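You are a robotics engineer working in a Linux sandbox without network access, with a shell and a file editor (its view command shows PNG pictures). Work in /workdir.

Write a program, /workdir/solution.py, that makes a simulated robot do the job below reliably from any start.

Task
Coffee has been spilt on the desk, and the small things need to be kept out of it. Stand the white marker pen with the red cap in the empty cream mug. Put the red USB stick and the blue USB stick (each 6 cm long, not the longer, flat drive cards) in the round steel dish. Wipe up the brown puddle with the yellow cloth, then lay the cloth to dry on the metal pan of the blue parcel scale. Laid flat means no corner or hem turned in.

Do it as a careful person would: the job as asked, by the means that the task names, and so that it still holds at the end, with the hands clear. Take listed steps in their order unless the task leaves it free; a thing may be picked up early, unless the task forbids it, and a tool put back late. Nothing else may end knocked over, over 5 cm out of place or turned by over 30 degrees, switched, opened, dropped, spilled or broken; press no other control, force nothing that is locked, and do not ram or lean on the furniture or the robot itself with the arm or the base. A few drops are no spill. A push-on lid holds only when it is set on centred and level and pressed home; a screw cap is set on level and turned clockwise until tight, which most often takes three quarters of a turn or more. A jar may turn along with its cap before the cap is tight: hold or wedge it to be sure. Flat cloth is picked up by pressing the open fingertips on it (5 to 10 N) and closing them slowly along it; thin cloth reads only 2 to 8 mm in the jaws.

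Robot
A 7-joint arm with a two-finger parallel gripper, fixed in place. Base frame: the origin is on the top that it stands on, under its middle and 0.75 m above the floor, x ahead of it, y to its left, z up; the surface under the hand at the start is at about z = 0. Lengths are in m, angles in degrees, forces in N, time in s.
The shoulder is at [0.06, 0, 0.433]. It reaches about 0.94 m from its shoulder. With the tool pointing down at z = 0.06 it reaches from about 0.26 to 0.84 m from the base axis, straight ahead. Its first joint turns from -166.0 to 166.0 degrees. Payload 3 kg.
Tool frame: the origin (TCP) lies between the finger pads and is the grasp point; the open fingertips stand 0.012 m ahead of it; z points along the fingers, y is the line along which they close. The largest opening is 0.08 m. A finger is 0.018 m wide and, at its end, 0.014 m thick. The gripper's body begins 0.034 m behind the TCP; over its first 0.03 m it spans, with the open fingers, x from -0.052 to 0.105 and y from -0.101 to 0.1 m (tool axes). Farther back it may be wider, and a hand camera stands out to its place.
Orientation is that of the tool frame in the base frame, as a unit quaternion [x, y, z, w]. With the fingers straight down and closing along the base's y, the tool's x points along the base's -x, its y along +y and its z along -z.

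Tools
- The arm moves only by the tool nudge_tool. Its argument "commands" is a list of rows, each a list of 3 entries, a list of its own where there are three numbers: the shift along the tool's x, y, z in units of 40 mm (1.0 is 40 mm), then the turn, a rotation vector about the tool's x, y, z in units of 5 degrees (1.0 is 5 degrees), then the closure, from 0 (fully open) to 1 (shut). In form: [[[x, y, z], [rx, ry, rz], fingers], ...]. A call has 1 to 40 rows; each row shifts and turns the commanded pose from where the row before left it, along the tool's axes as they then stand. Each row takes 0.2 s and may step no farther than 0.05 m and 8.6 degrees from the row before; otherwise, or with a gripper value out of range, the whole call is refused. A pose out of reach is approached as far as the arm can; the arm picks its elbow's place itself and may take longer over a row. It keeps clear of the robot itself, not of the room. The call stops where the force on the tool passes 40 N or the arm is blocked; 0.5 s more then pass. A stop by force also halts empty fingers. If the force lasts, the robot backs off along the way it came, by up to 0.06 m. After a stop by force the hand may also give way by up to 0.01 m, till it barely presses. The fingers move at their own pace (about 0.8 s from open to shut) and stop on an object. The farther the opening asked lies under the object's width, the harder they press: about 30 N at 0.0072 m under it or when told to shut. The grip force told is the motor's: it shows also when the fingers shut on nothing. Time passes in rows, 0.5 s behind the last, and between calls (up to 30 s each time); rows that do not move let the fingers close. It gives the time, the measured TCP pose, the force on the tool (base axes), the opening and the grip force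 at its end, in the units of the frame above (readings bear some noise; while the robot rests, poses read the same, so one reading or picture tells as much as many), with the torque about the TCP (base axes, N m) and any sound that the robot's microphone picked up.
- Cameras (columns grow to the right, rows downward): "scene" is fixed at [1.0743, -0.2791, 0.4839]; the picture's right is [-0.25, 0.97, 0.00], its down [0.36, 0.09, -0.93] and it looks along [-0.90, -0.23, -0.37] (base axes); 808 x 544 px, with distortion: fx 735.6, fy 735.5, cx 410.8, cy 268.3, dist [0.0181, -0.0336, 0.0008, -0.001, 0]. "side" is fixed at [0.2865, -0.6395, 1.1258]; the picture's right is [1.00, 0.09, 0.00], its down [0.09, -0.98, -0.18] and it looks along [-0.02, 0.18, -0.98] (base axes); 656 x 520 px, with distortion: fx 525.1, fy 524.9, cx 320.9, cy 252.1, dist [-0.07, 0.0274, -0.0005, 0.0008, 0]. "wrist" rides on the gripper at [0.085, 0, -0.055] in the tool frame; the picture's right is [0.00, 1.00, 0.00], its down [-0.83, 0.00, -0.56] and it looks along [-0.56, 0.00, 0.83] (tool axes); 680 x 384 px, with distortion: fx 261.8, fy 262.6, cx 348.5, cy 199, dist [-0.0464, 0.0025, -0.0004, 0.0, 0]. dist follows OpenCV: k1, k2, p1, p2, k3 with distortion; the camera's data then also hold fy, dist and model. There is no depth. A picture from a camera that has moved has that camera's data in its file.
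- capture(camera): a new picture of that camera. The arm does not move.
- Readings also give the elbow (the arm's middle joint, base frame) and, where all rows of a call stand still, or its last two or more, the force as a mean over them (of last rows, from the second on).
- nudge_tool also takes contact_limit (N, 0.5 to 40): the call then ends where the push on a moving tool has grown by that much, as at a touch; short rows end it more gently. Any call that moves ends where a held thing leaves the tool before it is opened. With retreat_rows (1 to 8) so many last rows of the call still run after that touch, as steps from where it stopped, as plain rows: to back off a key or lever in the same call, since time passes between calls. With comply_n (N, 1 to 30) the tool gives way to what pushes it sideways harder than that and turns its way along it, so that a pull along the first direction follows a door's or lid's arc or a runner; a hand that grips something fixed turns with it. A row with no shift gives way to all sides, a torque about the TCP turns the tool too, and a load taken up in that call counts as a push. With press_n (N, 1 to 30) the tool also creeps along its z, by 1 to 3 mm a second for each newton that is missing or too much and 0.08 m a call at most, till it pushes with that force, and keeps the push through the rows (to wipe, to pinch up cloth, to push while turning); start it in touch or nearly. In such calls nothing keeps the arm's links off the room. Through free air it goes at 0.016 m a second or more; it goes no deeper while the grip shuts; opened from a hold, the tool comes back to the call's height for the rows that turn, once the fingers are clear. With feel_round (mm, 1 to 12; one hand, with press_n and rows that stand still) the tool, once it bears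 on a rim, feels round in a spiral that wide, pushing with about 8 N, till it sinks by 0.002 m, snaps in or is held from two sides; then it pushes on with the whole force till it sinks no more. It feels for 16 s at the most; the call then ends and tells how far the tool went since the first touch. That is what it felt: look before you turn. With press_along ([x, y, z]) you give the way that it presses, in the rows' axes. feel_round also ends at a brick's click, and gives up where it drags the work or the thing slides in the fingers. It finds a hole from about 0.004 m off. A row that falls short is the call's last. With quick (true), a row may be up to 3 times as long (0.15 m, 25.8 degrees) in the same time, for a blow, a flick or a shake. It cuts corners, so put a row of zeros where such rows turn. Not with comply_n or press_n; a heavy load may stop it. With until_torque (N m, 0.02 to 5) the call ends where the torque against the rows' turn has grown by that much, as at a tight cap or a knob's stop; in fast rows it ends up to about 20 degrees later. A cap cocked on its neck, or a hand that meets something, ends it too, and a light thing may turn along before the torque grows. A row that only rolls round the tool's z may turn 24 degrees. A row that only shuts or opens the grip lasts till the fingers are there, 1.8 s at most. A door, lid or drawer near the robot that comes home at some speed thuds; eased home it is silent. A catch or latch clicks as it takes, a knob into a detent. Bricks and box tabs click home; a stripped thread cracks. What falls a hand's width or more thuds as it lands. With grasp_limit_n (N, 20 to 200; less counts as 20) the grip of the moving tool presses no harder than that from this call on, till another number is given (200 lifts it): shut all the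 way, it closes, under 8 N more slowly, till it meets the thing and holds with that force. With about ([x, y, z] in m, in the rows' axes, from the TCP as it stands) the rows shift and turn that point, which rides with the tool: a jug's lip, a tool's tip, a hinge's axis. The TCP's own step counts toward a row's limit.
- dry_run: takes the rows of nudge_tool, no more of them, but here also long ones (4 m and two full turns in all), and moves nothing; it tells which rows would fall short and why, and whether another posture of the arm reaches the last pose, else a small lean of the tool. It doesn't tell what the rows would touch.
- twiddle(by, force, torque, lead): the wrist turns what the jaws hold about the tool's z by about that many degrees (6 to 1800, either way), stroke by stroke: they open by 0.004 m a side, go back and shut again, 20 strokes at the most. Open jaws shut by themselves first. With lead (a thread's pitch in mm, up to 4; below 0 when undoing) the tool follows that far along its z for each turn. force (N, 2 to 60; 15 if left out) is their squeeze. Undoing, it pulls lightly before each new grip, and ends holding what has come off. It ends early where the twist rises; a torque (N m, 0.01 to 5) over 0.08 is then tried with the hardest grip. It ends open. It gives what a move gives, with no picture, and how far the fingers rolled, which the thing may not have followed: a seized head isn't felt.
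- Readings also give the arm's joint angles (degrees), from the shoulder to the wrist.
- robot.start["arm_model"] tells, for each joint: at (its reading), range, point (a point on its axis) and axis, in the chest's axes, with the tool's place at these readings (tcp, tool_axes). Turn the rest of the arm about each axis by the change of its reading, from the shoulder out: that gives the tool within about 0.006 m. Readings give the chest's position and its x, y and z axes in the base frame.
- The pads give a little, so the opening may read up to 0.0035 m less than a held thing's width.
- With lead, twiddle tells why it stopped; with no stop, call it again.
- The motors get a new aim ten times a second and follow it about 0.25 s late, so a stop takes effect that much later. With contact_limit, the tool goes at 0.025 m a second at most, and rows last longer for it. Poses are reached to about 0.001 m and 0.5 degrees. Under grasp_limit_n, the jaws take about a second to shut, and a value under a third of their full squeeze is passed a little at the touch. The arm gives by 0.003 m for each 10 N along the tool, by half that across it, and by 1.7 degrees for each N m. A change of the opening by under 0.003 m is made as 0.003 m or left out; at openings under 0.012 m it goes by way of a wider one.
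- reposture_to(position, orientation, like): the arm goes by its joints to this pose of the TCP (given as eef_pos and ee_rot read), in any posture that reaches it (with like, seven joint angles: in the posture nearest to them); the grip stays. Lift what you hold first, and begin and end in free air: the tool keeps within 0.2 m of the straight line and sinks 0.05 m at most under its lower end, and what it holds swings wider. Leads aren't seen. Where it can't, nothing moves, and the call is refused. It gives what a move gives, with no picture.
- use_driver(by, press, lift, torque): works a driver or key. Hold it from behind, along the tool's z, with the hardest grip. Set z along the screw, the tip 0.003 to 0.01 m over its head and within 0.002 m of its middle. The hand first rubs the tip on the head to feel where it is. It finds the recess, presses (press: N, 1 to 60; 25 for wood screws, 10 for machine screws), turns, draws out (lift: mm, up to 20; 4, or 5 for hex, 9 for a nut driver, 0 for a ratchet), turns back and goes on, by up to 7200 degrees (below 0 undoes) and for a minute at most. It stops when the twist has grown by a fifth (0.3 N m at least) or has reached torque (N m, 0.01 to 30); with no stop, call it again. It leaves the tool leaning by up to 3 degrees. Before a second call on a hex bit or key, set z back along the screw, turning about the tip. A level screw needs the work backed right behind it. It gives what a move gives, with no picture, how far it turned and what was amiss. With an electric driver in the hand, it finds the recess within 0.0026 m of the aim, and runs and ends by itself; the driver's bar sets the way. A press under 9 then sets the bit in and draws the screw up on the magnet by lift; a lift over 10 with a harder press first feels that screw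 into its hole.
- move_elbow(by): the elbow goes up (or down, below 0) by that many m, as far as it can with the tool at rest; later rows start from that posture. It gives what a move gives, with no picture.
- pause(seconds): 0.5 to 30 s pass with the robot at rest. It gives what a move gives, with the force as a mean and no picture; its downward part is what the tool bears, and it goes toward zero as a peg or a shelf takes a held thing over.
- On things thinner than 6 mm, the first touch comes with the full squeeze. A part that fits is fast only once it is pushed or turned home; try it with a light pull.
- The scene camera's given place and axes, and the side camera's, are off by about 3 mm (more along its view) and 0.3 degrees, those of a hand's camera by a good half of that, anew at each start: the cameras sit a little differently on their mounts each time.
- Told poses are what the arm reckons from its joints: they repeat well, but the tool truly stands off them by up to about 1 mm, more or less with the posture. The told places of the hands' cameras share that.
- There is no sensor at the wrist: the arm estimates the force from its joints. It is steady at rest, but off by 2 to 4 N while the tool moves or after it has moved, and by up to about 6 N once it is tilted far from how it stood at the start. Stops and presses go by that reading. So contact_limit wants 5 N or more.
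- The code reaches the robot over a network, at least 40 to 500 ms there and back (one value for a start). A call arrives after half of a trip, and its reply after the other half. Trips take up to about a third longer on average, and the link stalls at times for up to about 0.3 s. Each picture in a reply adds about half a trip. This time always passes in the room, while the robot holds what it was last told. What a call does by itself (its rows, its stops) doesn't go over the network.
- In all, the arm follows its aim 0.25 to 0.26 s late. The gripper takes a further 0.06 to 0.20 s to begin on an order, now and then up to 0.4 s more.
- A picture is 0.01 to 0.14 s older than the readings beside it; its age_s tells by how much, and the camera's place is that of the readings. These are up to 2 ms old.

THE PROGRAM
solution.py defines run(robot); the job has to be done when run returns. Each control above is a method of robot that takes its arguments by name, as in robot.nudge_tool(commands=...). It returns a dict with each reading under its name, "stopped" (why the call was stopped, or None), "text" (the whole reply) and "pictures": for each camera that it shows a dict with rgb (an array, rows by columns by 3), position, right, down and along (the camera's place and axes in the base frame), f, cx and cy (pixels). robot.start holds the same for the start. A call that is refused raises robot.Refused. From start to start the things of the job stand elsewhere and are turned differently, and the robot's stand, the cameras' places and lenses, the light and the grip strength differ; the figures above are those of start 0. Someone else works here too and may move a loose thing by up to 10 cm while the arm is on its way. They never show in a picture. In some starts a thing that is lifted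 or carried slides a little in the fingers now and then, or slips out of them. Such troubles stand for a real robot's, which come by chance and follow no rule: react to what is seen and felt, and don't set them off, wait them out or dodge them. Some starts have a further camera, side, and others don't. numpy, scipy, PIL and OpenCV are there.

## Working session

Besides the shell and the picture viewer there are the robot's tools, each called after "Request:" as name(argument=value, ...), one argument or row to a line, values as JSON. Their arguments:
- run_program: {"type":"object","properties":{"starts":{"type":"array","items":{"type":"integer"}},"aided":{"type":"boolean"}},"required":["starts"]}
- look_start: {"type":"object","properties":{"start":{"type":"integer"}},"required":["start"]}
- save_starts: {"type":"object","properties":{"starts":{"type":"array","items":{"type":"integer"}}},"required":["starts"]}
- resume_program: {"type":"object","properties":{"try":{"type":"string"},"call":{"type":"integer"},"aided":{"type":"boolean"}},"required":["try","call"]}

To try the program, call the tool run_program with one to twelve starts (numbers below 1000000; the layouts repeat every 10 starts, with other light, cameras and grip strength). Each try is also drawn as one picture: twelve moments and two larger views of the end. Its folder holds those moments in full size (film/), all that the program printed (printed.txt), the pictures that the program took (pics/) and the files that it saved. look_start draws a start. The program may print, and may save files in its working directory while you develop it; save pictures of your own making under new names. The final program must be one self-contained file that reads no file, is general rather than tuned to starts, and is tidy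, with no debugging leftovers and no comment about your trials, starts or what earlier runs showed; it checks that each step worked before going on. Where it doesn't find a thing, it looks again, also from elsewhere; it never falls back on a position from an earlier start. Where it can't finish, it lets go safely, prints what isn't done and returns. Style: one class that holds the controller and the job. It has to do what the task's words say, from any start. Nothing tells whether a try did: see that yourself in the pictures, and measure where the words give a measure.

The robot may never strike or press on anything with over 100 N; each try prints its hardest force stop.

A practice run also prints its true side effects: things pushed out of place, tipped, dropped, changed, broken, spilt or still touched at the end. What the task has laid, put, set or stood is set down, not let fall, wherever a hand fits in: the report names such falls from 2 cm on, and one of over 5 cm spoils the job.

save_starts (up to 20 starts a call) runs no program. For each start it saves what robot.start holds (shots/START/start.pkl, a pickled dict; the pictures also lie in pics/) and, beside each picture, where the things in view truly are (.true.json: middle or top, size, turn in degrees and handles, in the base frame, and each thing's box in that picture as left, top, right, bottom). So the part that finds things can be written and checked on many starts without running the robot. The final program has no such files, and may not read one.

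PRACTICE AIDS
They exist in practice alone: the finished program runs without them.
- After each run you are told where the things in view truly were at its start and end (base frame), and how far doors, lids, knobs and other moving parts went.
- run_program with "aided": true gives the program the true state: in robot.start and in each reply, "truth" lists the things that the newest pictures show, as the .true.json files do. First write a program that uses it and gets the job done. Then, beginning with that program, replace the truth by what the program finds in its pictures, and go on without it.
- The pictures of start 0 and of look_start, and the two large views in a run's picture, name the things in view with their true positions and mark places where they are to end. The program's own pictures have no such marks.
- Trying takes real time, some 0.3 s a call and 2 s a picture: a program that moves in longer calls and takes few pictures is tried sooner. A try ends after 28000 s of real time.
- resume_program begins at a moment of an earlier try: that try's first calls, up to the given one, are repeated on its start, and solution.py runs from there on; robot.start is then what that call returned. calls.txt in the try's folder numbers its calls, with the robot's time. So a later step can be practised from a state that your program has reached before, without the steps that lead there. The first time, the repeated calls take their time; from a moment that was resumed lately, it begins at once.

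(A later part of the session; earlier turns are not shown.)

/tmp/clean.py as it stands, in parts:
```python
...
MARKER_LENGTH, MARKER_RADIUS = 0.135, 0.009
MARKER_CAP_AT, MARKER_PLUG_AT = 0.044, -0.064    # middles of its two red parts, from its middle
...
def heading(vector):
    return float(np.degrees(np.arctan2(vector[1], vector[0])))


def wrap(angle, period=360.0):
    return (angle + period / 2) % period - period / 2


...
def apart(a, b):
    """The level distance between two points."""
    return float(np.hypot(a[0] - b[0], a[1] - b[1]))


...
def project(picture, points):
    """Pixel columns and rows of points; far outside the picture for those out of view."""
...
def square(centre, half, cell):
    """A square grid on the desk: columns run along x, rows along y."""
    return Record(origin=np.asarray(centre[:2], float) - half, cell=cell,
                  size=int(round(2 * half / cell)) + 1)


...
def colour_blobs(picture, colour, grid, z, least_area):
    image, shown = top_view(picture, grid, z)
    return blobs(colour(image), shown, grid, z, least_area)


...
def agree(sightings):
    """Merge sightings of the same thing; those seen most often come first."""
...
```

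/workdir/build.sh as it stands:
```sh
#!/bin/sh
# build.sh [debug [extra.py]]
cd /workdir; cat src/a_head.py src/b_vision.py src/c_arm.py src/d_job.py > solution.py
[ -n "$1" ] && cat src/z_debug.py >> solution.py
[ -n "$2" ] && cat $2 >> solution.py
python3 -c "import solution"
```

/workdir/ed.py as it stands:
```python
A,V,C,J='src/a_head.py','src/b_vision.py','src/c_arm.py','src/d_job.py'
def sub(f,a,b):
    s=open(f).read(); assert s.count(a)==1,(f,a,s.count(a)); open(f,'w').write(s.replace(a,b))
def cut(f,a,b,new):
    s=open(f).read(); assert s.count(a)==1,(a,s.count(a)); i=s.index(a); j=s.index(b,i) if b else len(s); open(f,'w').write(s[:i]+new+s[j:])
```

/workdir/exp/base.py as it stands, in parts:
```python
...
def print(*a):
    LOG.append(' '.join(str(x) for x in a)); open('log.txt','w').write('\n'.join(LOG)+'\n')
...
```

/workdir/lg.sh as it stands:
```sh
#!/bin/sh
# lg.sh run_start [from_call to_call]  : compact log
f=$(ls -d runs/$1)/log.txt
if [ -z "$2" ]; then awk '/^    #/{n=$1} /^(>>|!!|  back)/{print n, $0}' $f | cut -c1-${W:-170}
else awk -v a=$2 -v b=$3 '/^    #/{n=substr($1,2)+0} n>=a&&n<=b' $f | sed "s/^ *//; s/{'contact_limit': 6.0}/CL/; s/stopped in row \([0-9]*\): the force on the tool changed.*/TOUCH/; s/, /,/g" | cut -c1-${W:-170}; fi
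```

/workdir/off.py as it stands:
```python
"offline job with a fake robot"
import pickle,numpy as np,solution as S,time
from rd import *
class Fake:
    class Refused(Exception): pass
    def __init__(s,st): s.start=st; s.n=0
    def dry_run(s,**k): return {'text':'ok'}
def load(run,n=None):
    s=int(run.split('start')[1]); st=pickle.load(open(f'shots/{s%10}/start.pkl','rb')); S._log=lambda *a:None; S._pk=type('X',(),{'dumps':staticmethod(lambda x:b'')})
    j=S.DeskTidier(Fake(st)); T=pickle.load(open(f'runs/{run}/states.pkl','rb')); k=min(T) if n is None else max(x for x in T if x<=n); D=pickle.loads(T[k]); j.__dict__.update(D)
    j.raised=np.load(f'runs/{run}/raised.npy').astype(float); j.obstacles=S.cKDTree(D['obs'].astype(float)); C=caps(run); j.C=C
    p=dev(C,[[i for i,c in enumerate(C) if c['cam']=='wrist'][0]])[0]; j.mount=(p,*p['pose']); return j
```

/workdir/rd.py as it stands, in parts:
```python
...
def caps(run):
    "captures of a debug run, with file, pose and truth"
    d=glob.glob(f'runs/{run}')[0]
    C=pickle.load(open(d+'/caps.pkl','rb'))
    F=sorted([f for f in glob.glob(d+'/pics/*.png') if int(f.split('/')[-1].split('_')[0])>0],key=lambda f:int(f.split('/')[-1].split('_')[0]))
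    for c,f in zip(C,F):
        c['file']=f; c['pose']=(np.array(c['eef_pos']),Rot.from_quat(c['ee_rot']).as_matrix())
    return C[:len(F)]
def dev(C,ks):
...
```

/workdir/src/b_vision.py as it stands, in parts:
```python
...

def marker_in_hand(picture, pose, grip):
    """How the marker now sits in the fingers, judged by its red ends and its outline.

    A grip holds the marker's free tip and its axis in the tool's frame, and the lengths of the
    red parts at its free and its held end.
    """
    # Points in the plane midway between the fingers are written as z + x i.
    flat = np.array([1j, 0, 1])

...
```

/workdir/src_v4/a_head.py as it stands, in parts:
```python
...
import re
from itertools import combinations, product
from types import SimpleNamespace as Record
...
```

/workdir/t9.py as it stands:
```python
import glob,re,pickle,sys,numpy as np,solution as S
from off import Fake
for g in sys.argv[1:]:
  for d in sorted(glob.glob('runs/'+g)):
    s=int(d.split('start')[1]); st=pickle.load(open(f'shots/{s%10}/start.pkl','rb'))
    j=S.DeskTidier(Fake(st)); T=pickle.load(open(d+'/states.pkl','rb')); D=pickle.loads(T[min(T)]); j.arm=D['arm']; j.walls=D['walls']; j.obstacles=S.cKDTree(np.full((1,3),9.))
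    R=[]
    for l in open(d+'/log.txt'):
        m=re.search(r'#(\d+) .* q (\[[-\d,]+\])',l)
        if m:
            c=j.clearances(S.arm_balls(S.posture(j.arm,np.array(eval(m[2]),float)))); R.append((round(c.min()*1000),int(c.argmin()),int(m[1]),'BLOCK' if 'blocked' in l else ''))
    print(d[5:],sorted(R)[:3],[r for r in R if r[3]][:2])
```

View /workdir/v/a.png

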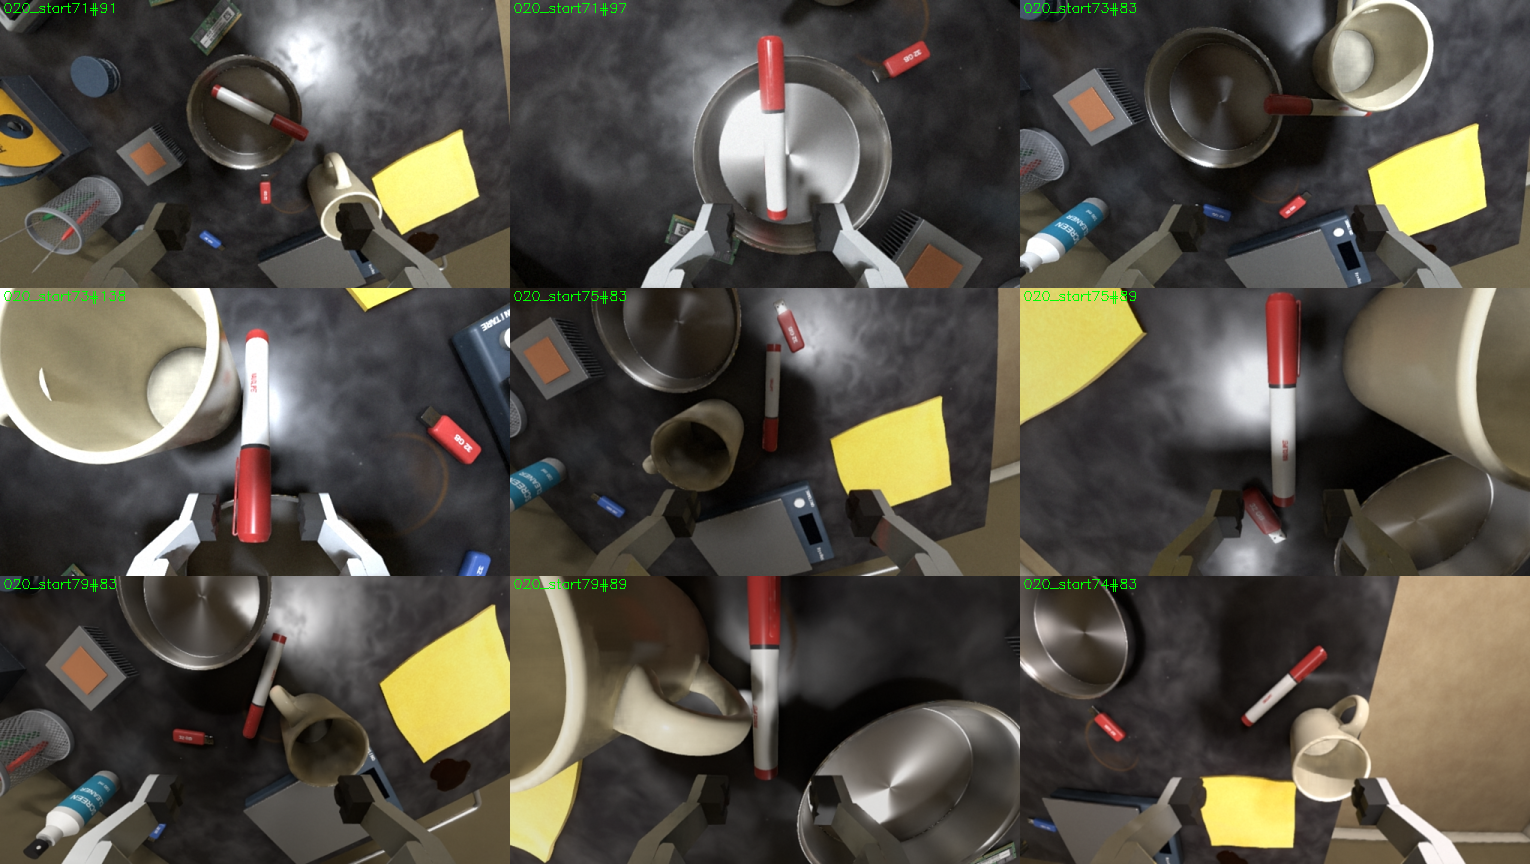

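```bash
cd /workdir && W=150 ./lg.sh 020_start74 | grep -v "let_go\|locate\|stow_stick\|pick Run" | sed -n '12,40p' | cut -c1-130; grep -n "cap" runs/020_start74/log.txt | wc -l
```

```text
#120 !! still_there RuntimeError('the red stick is not where it was')
#128 >> pick red stick {grasp=<[545,-232,14] y37 t0> gap=0.036 pitch=0 cost=0.8933}
#155 >> pick blue stick {grasp=<[724,-407,15] y-268 t12> gap=0.042 pitch=12 cost=7.336}
#182 >> survey [5]
#218   back -1 edges [{normal=[1000,-9,0] offset=0.8541 length=0.6105},{normal=[9,1000,0] offset=0.153 length=0.537},{normal=[-100
#225 >> survey [[5],[5],[5],[5]]
#253   back -1 edges [{normal=[1000,-9,0] offset=0.8541 length=0.6105},{normal=[9,1000,0] offset=0.153 length=0.537},{normal=[-100
#260 >> pick blue stick {grasp=<[441,-262,14] y48 t0> gap=0.042 pitch=0 cost=9.939}
#281 >> pick blue stick {grasp=<[441,-262,14] y-129 t0> gap=0.042 pitch=0 cost=10.1}
#285 !! still_there RuntimeError('the blue stick is not where it was')
#300 >> pick blue stick {grasp=<[442,-262,14] y-129 t0> gap=0.042 pitch=0 cost=10.3}
#304 !! still_there RuntimeError('the blue stick is not where it was')
#319 >> survey [5]
#354   back -1 edges [{normal=[1000,-9,0] offset=0.8541 length=0.6105},{normal=[9,1000,0] offset=0.153 length=0.537},{normal=[-100
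#361 >> survey [[5],[5],[5],[5]]
#389   back -1 edges [{normal=[1000,-9,0] offset=0.8541 length=0.6105},{normal=[9,1000,0] offset=0.153 length=0.537},{normal=[-100
#417 >> survey [5]
#452   back -1 edges [{normal=[1000,-9,0] offset=0.8541 length=0.6105},{normal=[9,1000,0] offset=0.153 length=0.537},{normal=[-100
#460 >> pick blue stick {grasp=<[440,-264,14] y-134 t0> gap=0.042 pitch=0 cost=10.5}
#464 !! still_there RuntimeError('the blue stick is not where it was')
#465 >> wipe_puddle
#486 >> slide_cloth {centre=[649,-5,4] yaw=4 length=0.1643 area=0.0259 whole=True misfit=0.008484 spread=0.9569} [649,-5,4] [649,-
#499 >> slide_cloth {centre=[648,-42,4] yaw=0 length=0.1639 area=0.02591 whole=True misfit=0.007737 spread=0.9557} [648,-42,4] [77
#512 >> slide_cloth {centre=[772,-40,4] yaw=1 length=0.1637 area=0.02579 whole=True misfit=0.007685 spread=0.9554} [772,-40,4] [66
#525 >> lay_cloth
#539 >> spread_cloth {centre=[661,-40,4] yaw=0 length=0.1638 area=0.02588 whole=True misfit=0.007649 spread=0.9554} [709,2,0] 0.01
#539 >> slide_cloth {centre=[661,-40,4] yaw=0 length=0.1638 area=0.02588 whole=True misfit=0.007649 spread=0.9554} [661,-39,4] [70
#552 >> slide_cloth {centre=[708,0,4] yaw=0 length=0.1643 area=0.02587 whole=True misfit=0.008739 spread=0.9479} [707,0,4] [709,2,
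#565 >> spread_cloth {centre=[707,-2,4] yaw=87 length=0.1607 area=0.02511 whole=True misfit=0.00587 spread=0.9569} [709,2,0] 0.012
227
```

```bash
cd /workdir && python3 rd.py 3 0.75 020_start74:173,180,258,264,279,285,304,317,464; W=170 ./lg.sh 020_start74 260 268 | cut -c1-170; grep "TRUE usb stick2\|TRUE steel" runs/020_start74/log.txt | tail -4
```

```text
#260 cap93 wrist
= measure blue stick {centre=[441,-262,4] yaw=-149.4 lift=0 misfit=0.01241} cpu0.2
= choose {grasp=<[441,-262,14] y48 t0> gap=0.042 pitch=0 cost=9.939} cpu0.0
>> pick blue stick {grasp=<[441,-262,14] y48 t0> gap=0.042 pitch=0 cost=9.939}
#262 t 330.3 13  <[441,-262,90] y48 t0> F [-0.3,1.4,0.6] gap 0.0422 0.0 q [-44,31,6,140,-19,10,-69]  
#263 t 332.7 8 CL <[441,-262,58] y48 t0> F [-0.3,1.9,0.3] gap 0.0422 0.1 q [-42,37,4,137,-20,7,-68]  
= lower 0 cpu0.0
#264 cap94 wrist
= still_there blue stick [0,0,0] cpu0.0
#265 t 335.9 12 CL <[441,-262,34] y48 t0> F [-1.1,1.7,4.7] gap 0.0425 1.3 q [-41,41,2,135,-20,5,-67] TOUCH
#266 t 337.1 6 CL <[440,-262,35] y48 t0> F [-1.2,2.3,3.6] gap 0.0425 1.2 q [-41,41,2,135,-20,5,-67] TOUCH
= lower 0.0213 cpu0.0
!! pick RuntimeError('the hand met something on its way to the blue stick')
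!! stow_stick RuntimeError('the hand met something on its way to the blue stick')
>> let_go
#267 t 338.9 5  <[440,-261,179] y48 t0> F [0.9,1.5,1.2] gap 0.0422 0.2 q [-52,16,16,144,-12,21,-74]  
>> stow_stick blue stick
= choose {cost=0.437} cpu0.0
        TRUE usb stick2 [[0.725,-0.416,0.005],-104.0,0]
        TRUE steel parts dish [[0.37,-0.21,0.021],180.0,0]
        TRUE usb stick2 [[0.432,-0.264,0.005],-157.0,0]
        TRUE steel parts dish [[0.372,-0.209,0.021],177.0,0]
```

View /workdir/v/a.png

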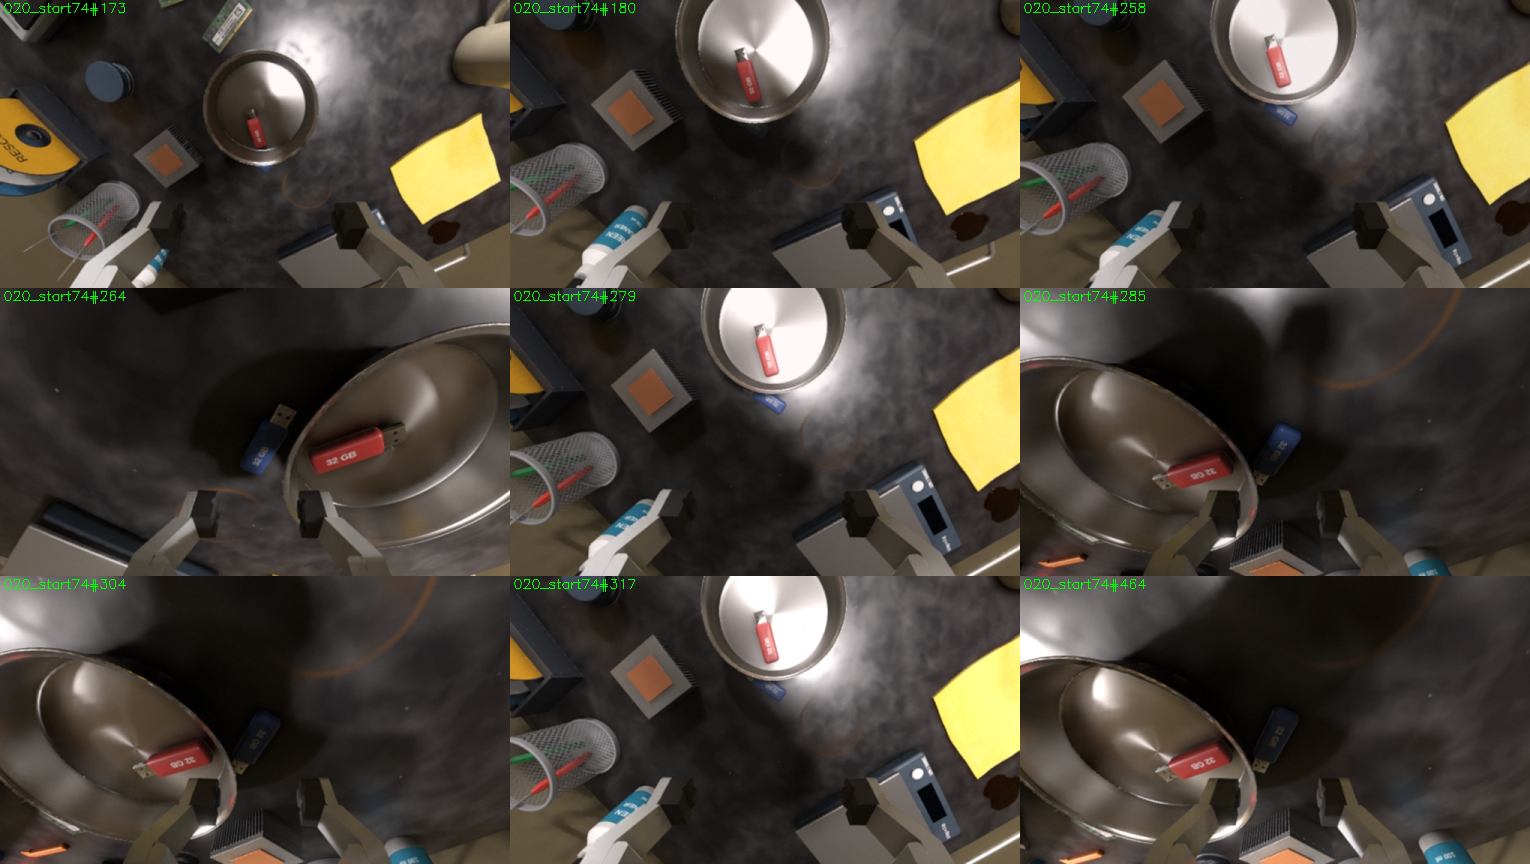

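```bash
cd /workdir && cp -r src src_v5 && cat > /tmp/e.py <<'E'
from ed import *
sub(V,'''def marker_in_hand(picture, pose, grip):''','''def red_spots(pictures, patches):
    """The patches that two pictures share, each placed in space and with its true size."""
    eye, lens = (np.asarray(picture["position"], float) for picture in pictures)
    for a, b in product(*patches):
        rays = np.c_[a.centre - eye, lens - b.centre]
        shares = np.linalg.lstsq(rays, lens - eye, rcond=None)[0]
        point, miss = eye + shares[0] * rays[:, 0], np.linalg.norm(rays @ shares - lens + eye)
        if (a.whole and b.whole and miss < 0.0025 and -0.012 < point[2] < 0.15
                and abs(np.log(a.area / b.area)) < 0.7):
            yield Record(centre=point, miss=miss, area=a.area * shares[0] ** 2,
                         width=a.width * shares[0], yaw=a.yaw)


def triangulate_marker(pictures, grid):
    """The marker, level or not, from where pairs of pictures put its cap and its plug."""
    patches = [colour_blobs(picture, is_red, grid, MARKER_RADIUS, 25e-6) for picture in pictures]
    found = []
    for pair, their in zip(combinations(pictures, 2), combinations(patches, 2)):
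        for cap, plug in permutations(list(red_spots(pair, their)), 2):
            span = cap.centre - plug.centre
            miss = abs(np.linalg.norm(span) - (MARKER_CAP_AT - MARKER_PLUG_AT))
            if (miss > 0.011 or plug.area > 0.8 * cap.area or not 300e-6 < cap.area < 1500e-6
                    or abs(wrap(heading(span) - cap.yaw, 180)) > 25 + 1000 * abs(span[2])):
                continue
            line = project(pair[0], plug.centre + np.linspace(0.1, 1.1, 30)[:, None] * span)
            green = cv2.remap(pair[0]["image"], line.astype(np.float32)[None], None,
                              cv2.INTER_LINEAR)[0, :, 1]
            if np.percentile(green[:18], 25) > min(45, 1.7 * np.median(green[-7:])):
                found.append(Record(centre=cap.centre, plug=plug.centre,
                                    misfit=miss + cap.miss + plug.miss))
    if not found:
        return None
    best = agree(found)[0]
    cap, plug = np.median([(each.centre, each.plug) for each in found
                           if apart(each.centre, best.centre) + apart(each.plug, best.plug) < 0.02],
                          axis=0)
    axis = (cap - plug) / np.linalg.norm(cap - plug)
    return Record(centre=(cap + plug - (MARKER_CAP_AT + MARKER_PLUG_AT) * axis) / 2, axis=axis,
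                  yaw=heading(axis), n=len(found))


def marker_in_hand(picture, pose, grip):''')
sub(A,"from itertools import combinations, product","from itertools import combinations, permutations, product")
E
python3 - < /tmp/e.py && ./build.sh && cat > t10.py <<'E'
import glob,re,sys,numpy as np,solution as S
from rd import *
for g in sys.argv[1:]:
  for d in sorted(glob.glob('runs/'+g)):
    C=caps(d[5:]); last=None; seen=0
    for l in open(d+'/log.txt'):
        m=re.search(r'#(\d+) cap(\d+)',l)
        if m: last=int(m[2])
        if '= measure marker' in l and last<len(C):
            P=dev(C,[last-1,last-2,last]); T=[t for p in P for t in p['truth'] or [] if t['name']=='marker pen']
            if not T or seen>5: continue
            seen+=1
            t=T[-1]; c=np.array(t['centre']); r=S.triangulate_marker(P,S.square(c,0.24,0.0012))
            if r is None and c[2]>0.06: continue
            print(d[5:],C[last]['n'],'old',0 if 'None' in l else 1,'z',c[2],'tilt',t.get('tilt'),None if r is None else (((r.centre-c)*1000).round().astype(int).tolist(),round(np.degrees(np.arcsin(r.axis[2])),1),round(S.wrap(r.yaw-t['yaw'],90),1),r.n))
E
python3 t10.py '018*' '020*'
```

```text
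018_start48 54 old 1 z 0.009 tilt 0 ([1, -3, -2], np.float64(0.3), -0.8, 3)
018_start48 70 old 0 z 0.009 tilt 0 None
018_start48 84 old 1 z 0.009 tilt 0 ([2, -3, -3], np.float64(3.6), 0.8, 3)
018_start50 52 old 1 z 0.009 tilt 0 ([-1, 1, 4], np.float64(1.9), -0.5, 3)
018_start51 53 old 1 z 0.009 tilt 0 ([-1, 1, 3], np.float64(1.9), -0.7, 3)
018_start52 52 old 1 z 0.009 tilt 0 ([0, 0, 0], np.float64(1.2), -1.0, 3)
018_start52 71 old 1 z 0.008 tilt 54 ([2, -1, -2], np.float64(2.3), -1.3, 1)
018_start52 78 old 1 z 0.008 tilt 54 ([2, -1, -3], np.float64(-2.2), 0.3, 3)
018_start53 52 old 1 z 0.009 tilt 0 ([1, -1, 0], np.float64(-0.6), -0.2, 3)
018_start54 52 old 1 z 0.009 tilt 0 ([-3, 1, 2], np.float64(-0.3), 0.3, 3)
018_start55 52 old 1 z 0.009 tilt 0 ([3, 0, 1], np.float64(-0.8), -0.9, 3)
018_start56 52 old 1 z 0.009 tilt 0 ([0, -1, 1], np.float64(-1.6), -0.2, 3)
018_start57 52 old 1 z 0.009 tilt 0 ([-2, 0, -3], np.float64(-0.7), 0.3, 3)
018_start59 53 old 1 z 0.009 tilt 0 ([0, -3, 1], np.float64(1.4), -0.3, 3)
020_start70 52 old 1 z 0.009 tilt 0 ([-1, 3, -2], np.float64(3.6), -0.2, 3)
020_start70 68 old 0 z 0.009 tilt 0 None
020_start70 82 old 1 z 0.009 tilt 0 ([0, 2, -4], np.float64(-2.9), -0.3, 1)
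020_start70 101 old 0 z 0.008 tilt 54 None
020_start70 115 old 1 z 0.008 tilt 54 ([3, 2, 4], np.float64(6.1), 0.9, 1)
020_start71 53 old 1 z 0.009 tilt 0 ([0, 1, 5], np.float64(0.4), -0.8, 3)
020_start71 72 old 0 z 0.039 tilt 90 None
020_start71 86 old 1 z 0.039 tilt 90 ([-1, -1, -1], np.float64(11.1), -0.2, 3)
020_start71 93 old 1 z 0.039 tilt 90 ([-1, -1, -1], np.float64(13.1), -0.0, 3)
020_start71 108 old 0 z 0.039 tilt 90 None
020_start71 122 old 1 z 0.039 tilt 90 ([-1, 0, 0], np.float64(12.9), -0.5, 3)
020_start72 52 old 1 z 0.009 tilt 0 ([-1, -1, 0], np.float64(-0.6), -0.5, 3)
020_start72 71 old 1 z 0.009 tilt 0 ([-1, -1, 4], np.float64(-0.9), -0.4, 3)
020_start72 85 old 1 z 0.009 tilt 0 ([-1, -1, 0], np.float64(-0.7), -1.1, 3)
020_start73 52 old 1 z 0.009 tilt 0 ([4, 1, 0], np.float64(-0.4), -0.6, 3)
020_start73 71 old 0 z 0.033 tilt 22 None
020_start73 85 old 0 z 0.033 tilt 22 None
020_start73 127 old 0 z 0.033 tilt 22 None
020_start73 134 old 1 z 0.033 tilt 22 ([3, 0, -3], np.float64(16.4), 0.6, 1)
020_start73 146 old 0 z 0.033 tilt 22 None
020_start74 52 old 1 z 0.009 tilt 0 ([-2, -1, -3], np.float64(-0.0), -0.2, 3)
020_start74 71 old 1 z 0.01 tilt 36 ([0, -2, 1], np.float64(0.9), -0.4, 3)
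020_start74 85 old 1 z 0.01 tilt 36 ([1, -4, -1], np.float64(4.4), 0.5, 3)
020_start75 52 old 1 z 0.009 tilt 0 ([-1, -1, 2], np.float64(-2.7), -0.7, 3)
020_start75 71 old 1 z 0.009 tilt 0 ([0, 1, 2], np.float64(-0.8), -0.7, 3)
020_start75 85 old 1 z 0.009 tilt 0 ([1, 2, -2], np.float64(0.3), -0.9, 3)
020_start76 53 old 1 z 0.009 tilt 0 ([-2, -1, 2], np.float64(-0.5), -0.9, 3)
020_start76 72 old 1 z 0.01 tilt 54 ([-1, -2, 3], np.float64(-1.9), -1.2, 3)
020_start76 86 old 1 z 0.01 tilt 54 ([-1, -2, 2], np.float64(-2.0), -1.3, 3)
020_start77 52 old 1 z 0.009 tilt 0 ([-2, -1, 3], np.float64(1.0), 0.2, 3)
020_start77 71 old 1 z 0.009 tilt 18 ([1, -1, 3], np.float64(0.9), -0.8, 3)
020_start77 85 old 1 z 0.009 tilt 18 ([3, 0, -2], np.float64(0.1), -1.1, 3)
020_start77 151 old 1 z 0.009 tilt 18 ([1, 0, 2], np.float64(1.0), 0.3, 3)
020_start77 165 old 1 z 0.009 tilt 18 ([3, 0, -1], np.float64(-0.6), -0.3, 3)
020_start78 52 old 1 z 0.009 tilt 0 ([3, 0, -2], np.float64(-1.7), -0.6, 3)
020_start78 72 old 0 z 0.009 tilt 18 None
020_start78 86 old 1 z 0.009 tilt 18 ([4, 0, 3], np.float64(0.3), -0.7, 3)
020_start78 98 old 0 z 0.01 tilt 54 None
020_start78 112 old 1 z 0.01 tilt 54 ([2, -1, -2], np.float64(-0.5), 0.1, 3)
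020_start79 52 old 1 z 0.009 tilt 0 ([-6, -2, 0], np.float64(0.5), -0.4, 3)
020_start79 71 old 1 z 0.01 tilt 54 ([-5, 3, 2], np.float64(2.8), 0.9, 3)
020_start79 85 old 1 z 0.01 tilt 54 ([-5, 3, -1], np.float64(2.6), 0.1, 3)
020_start79 99 old 1 z 0.01 tilt 54 ([-5, 2, 0], np.float64(2.7), 0.7, 3)
020_start79 113 old 1 z 0.01 tilt 54 ([-4, 2, -2], np.float64(2.9), -0.2, 3)
020_start79 127 old 1 z 0.01 tilt 54 ([-5, 3, 2], np.float64(2.2), 0.8, 3)
```

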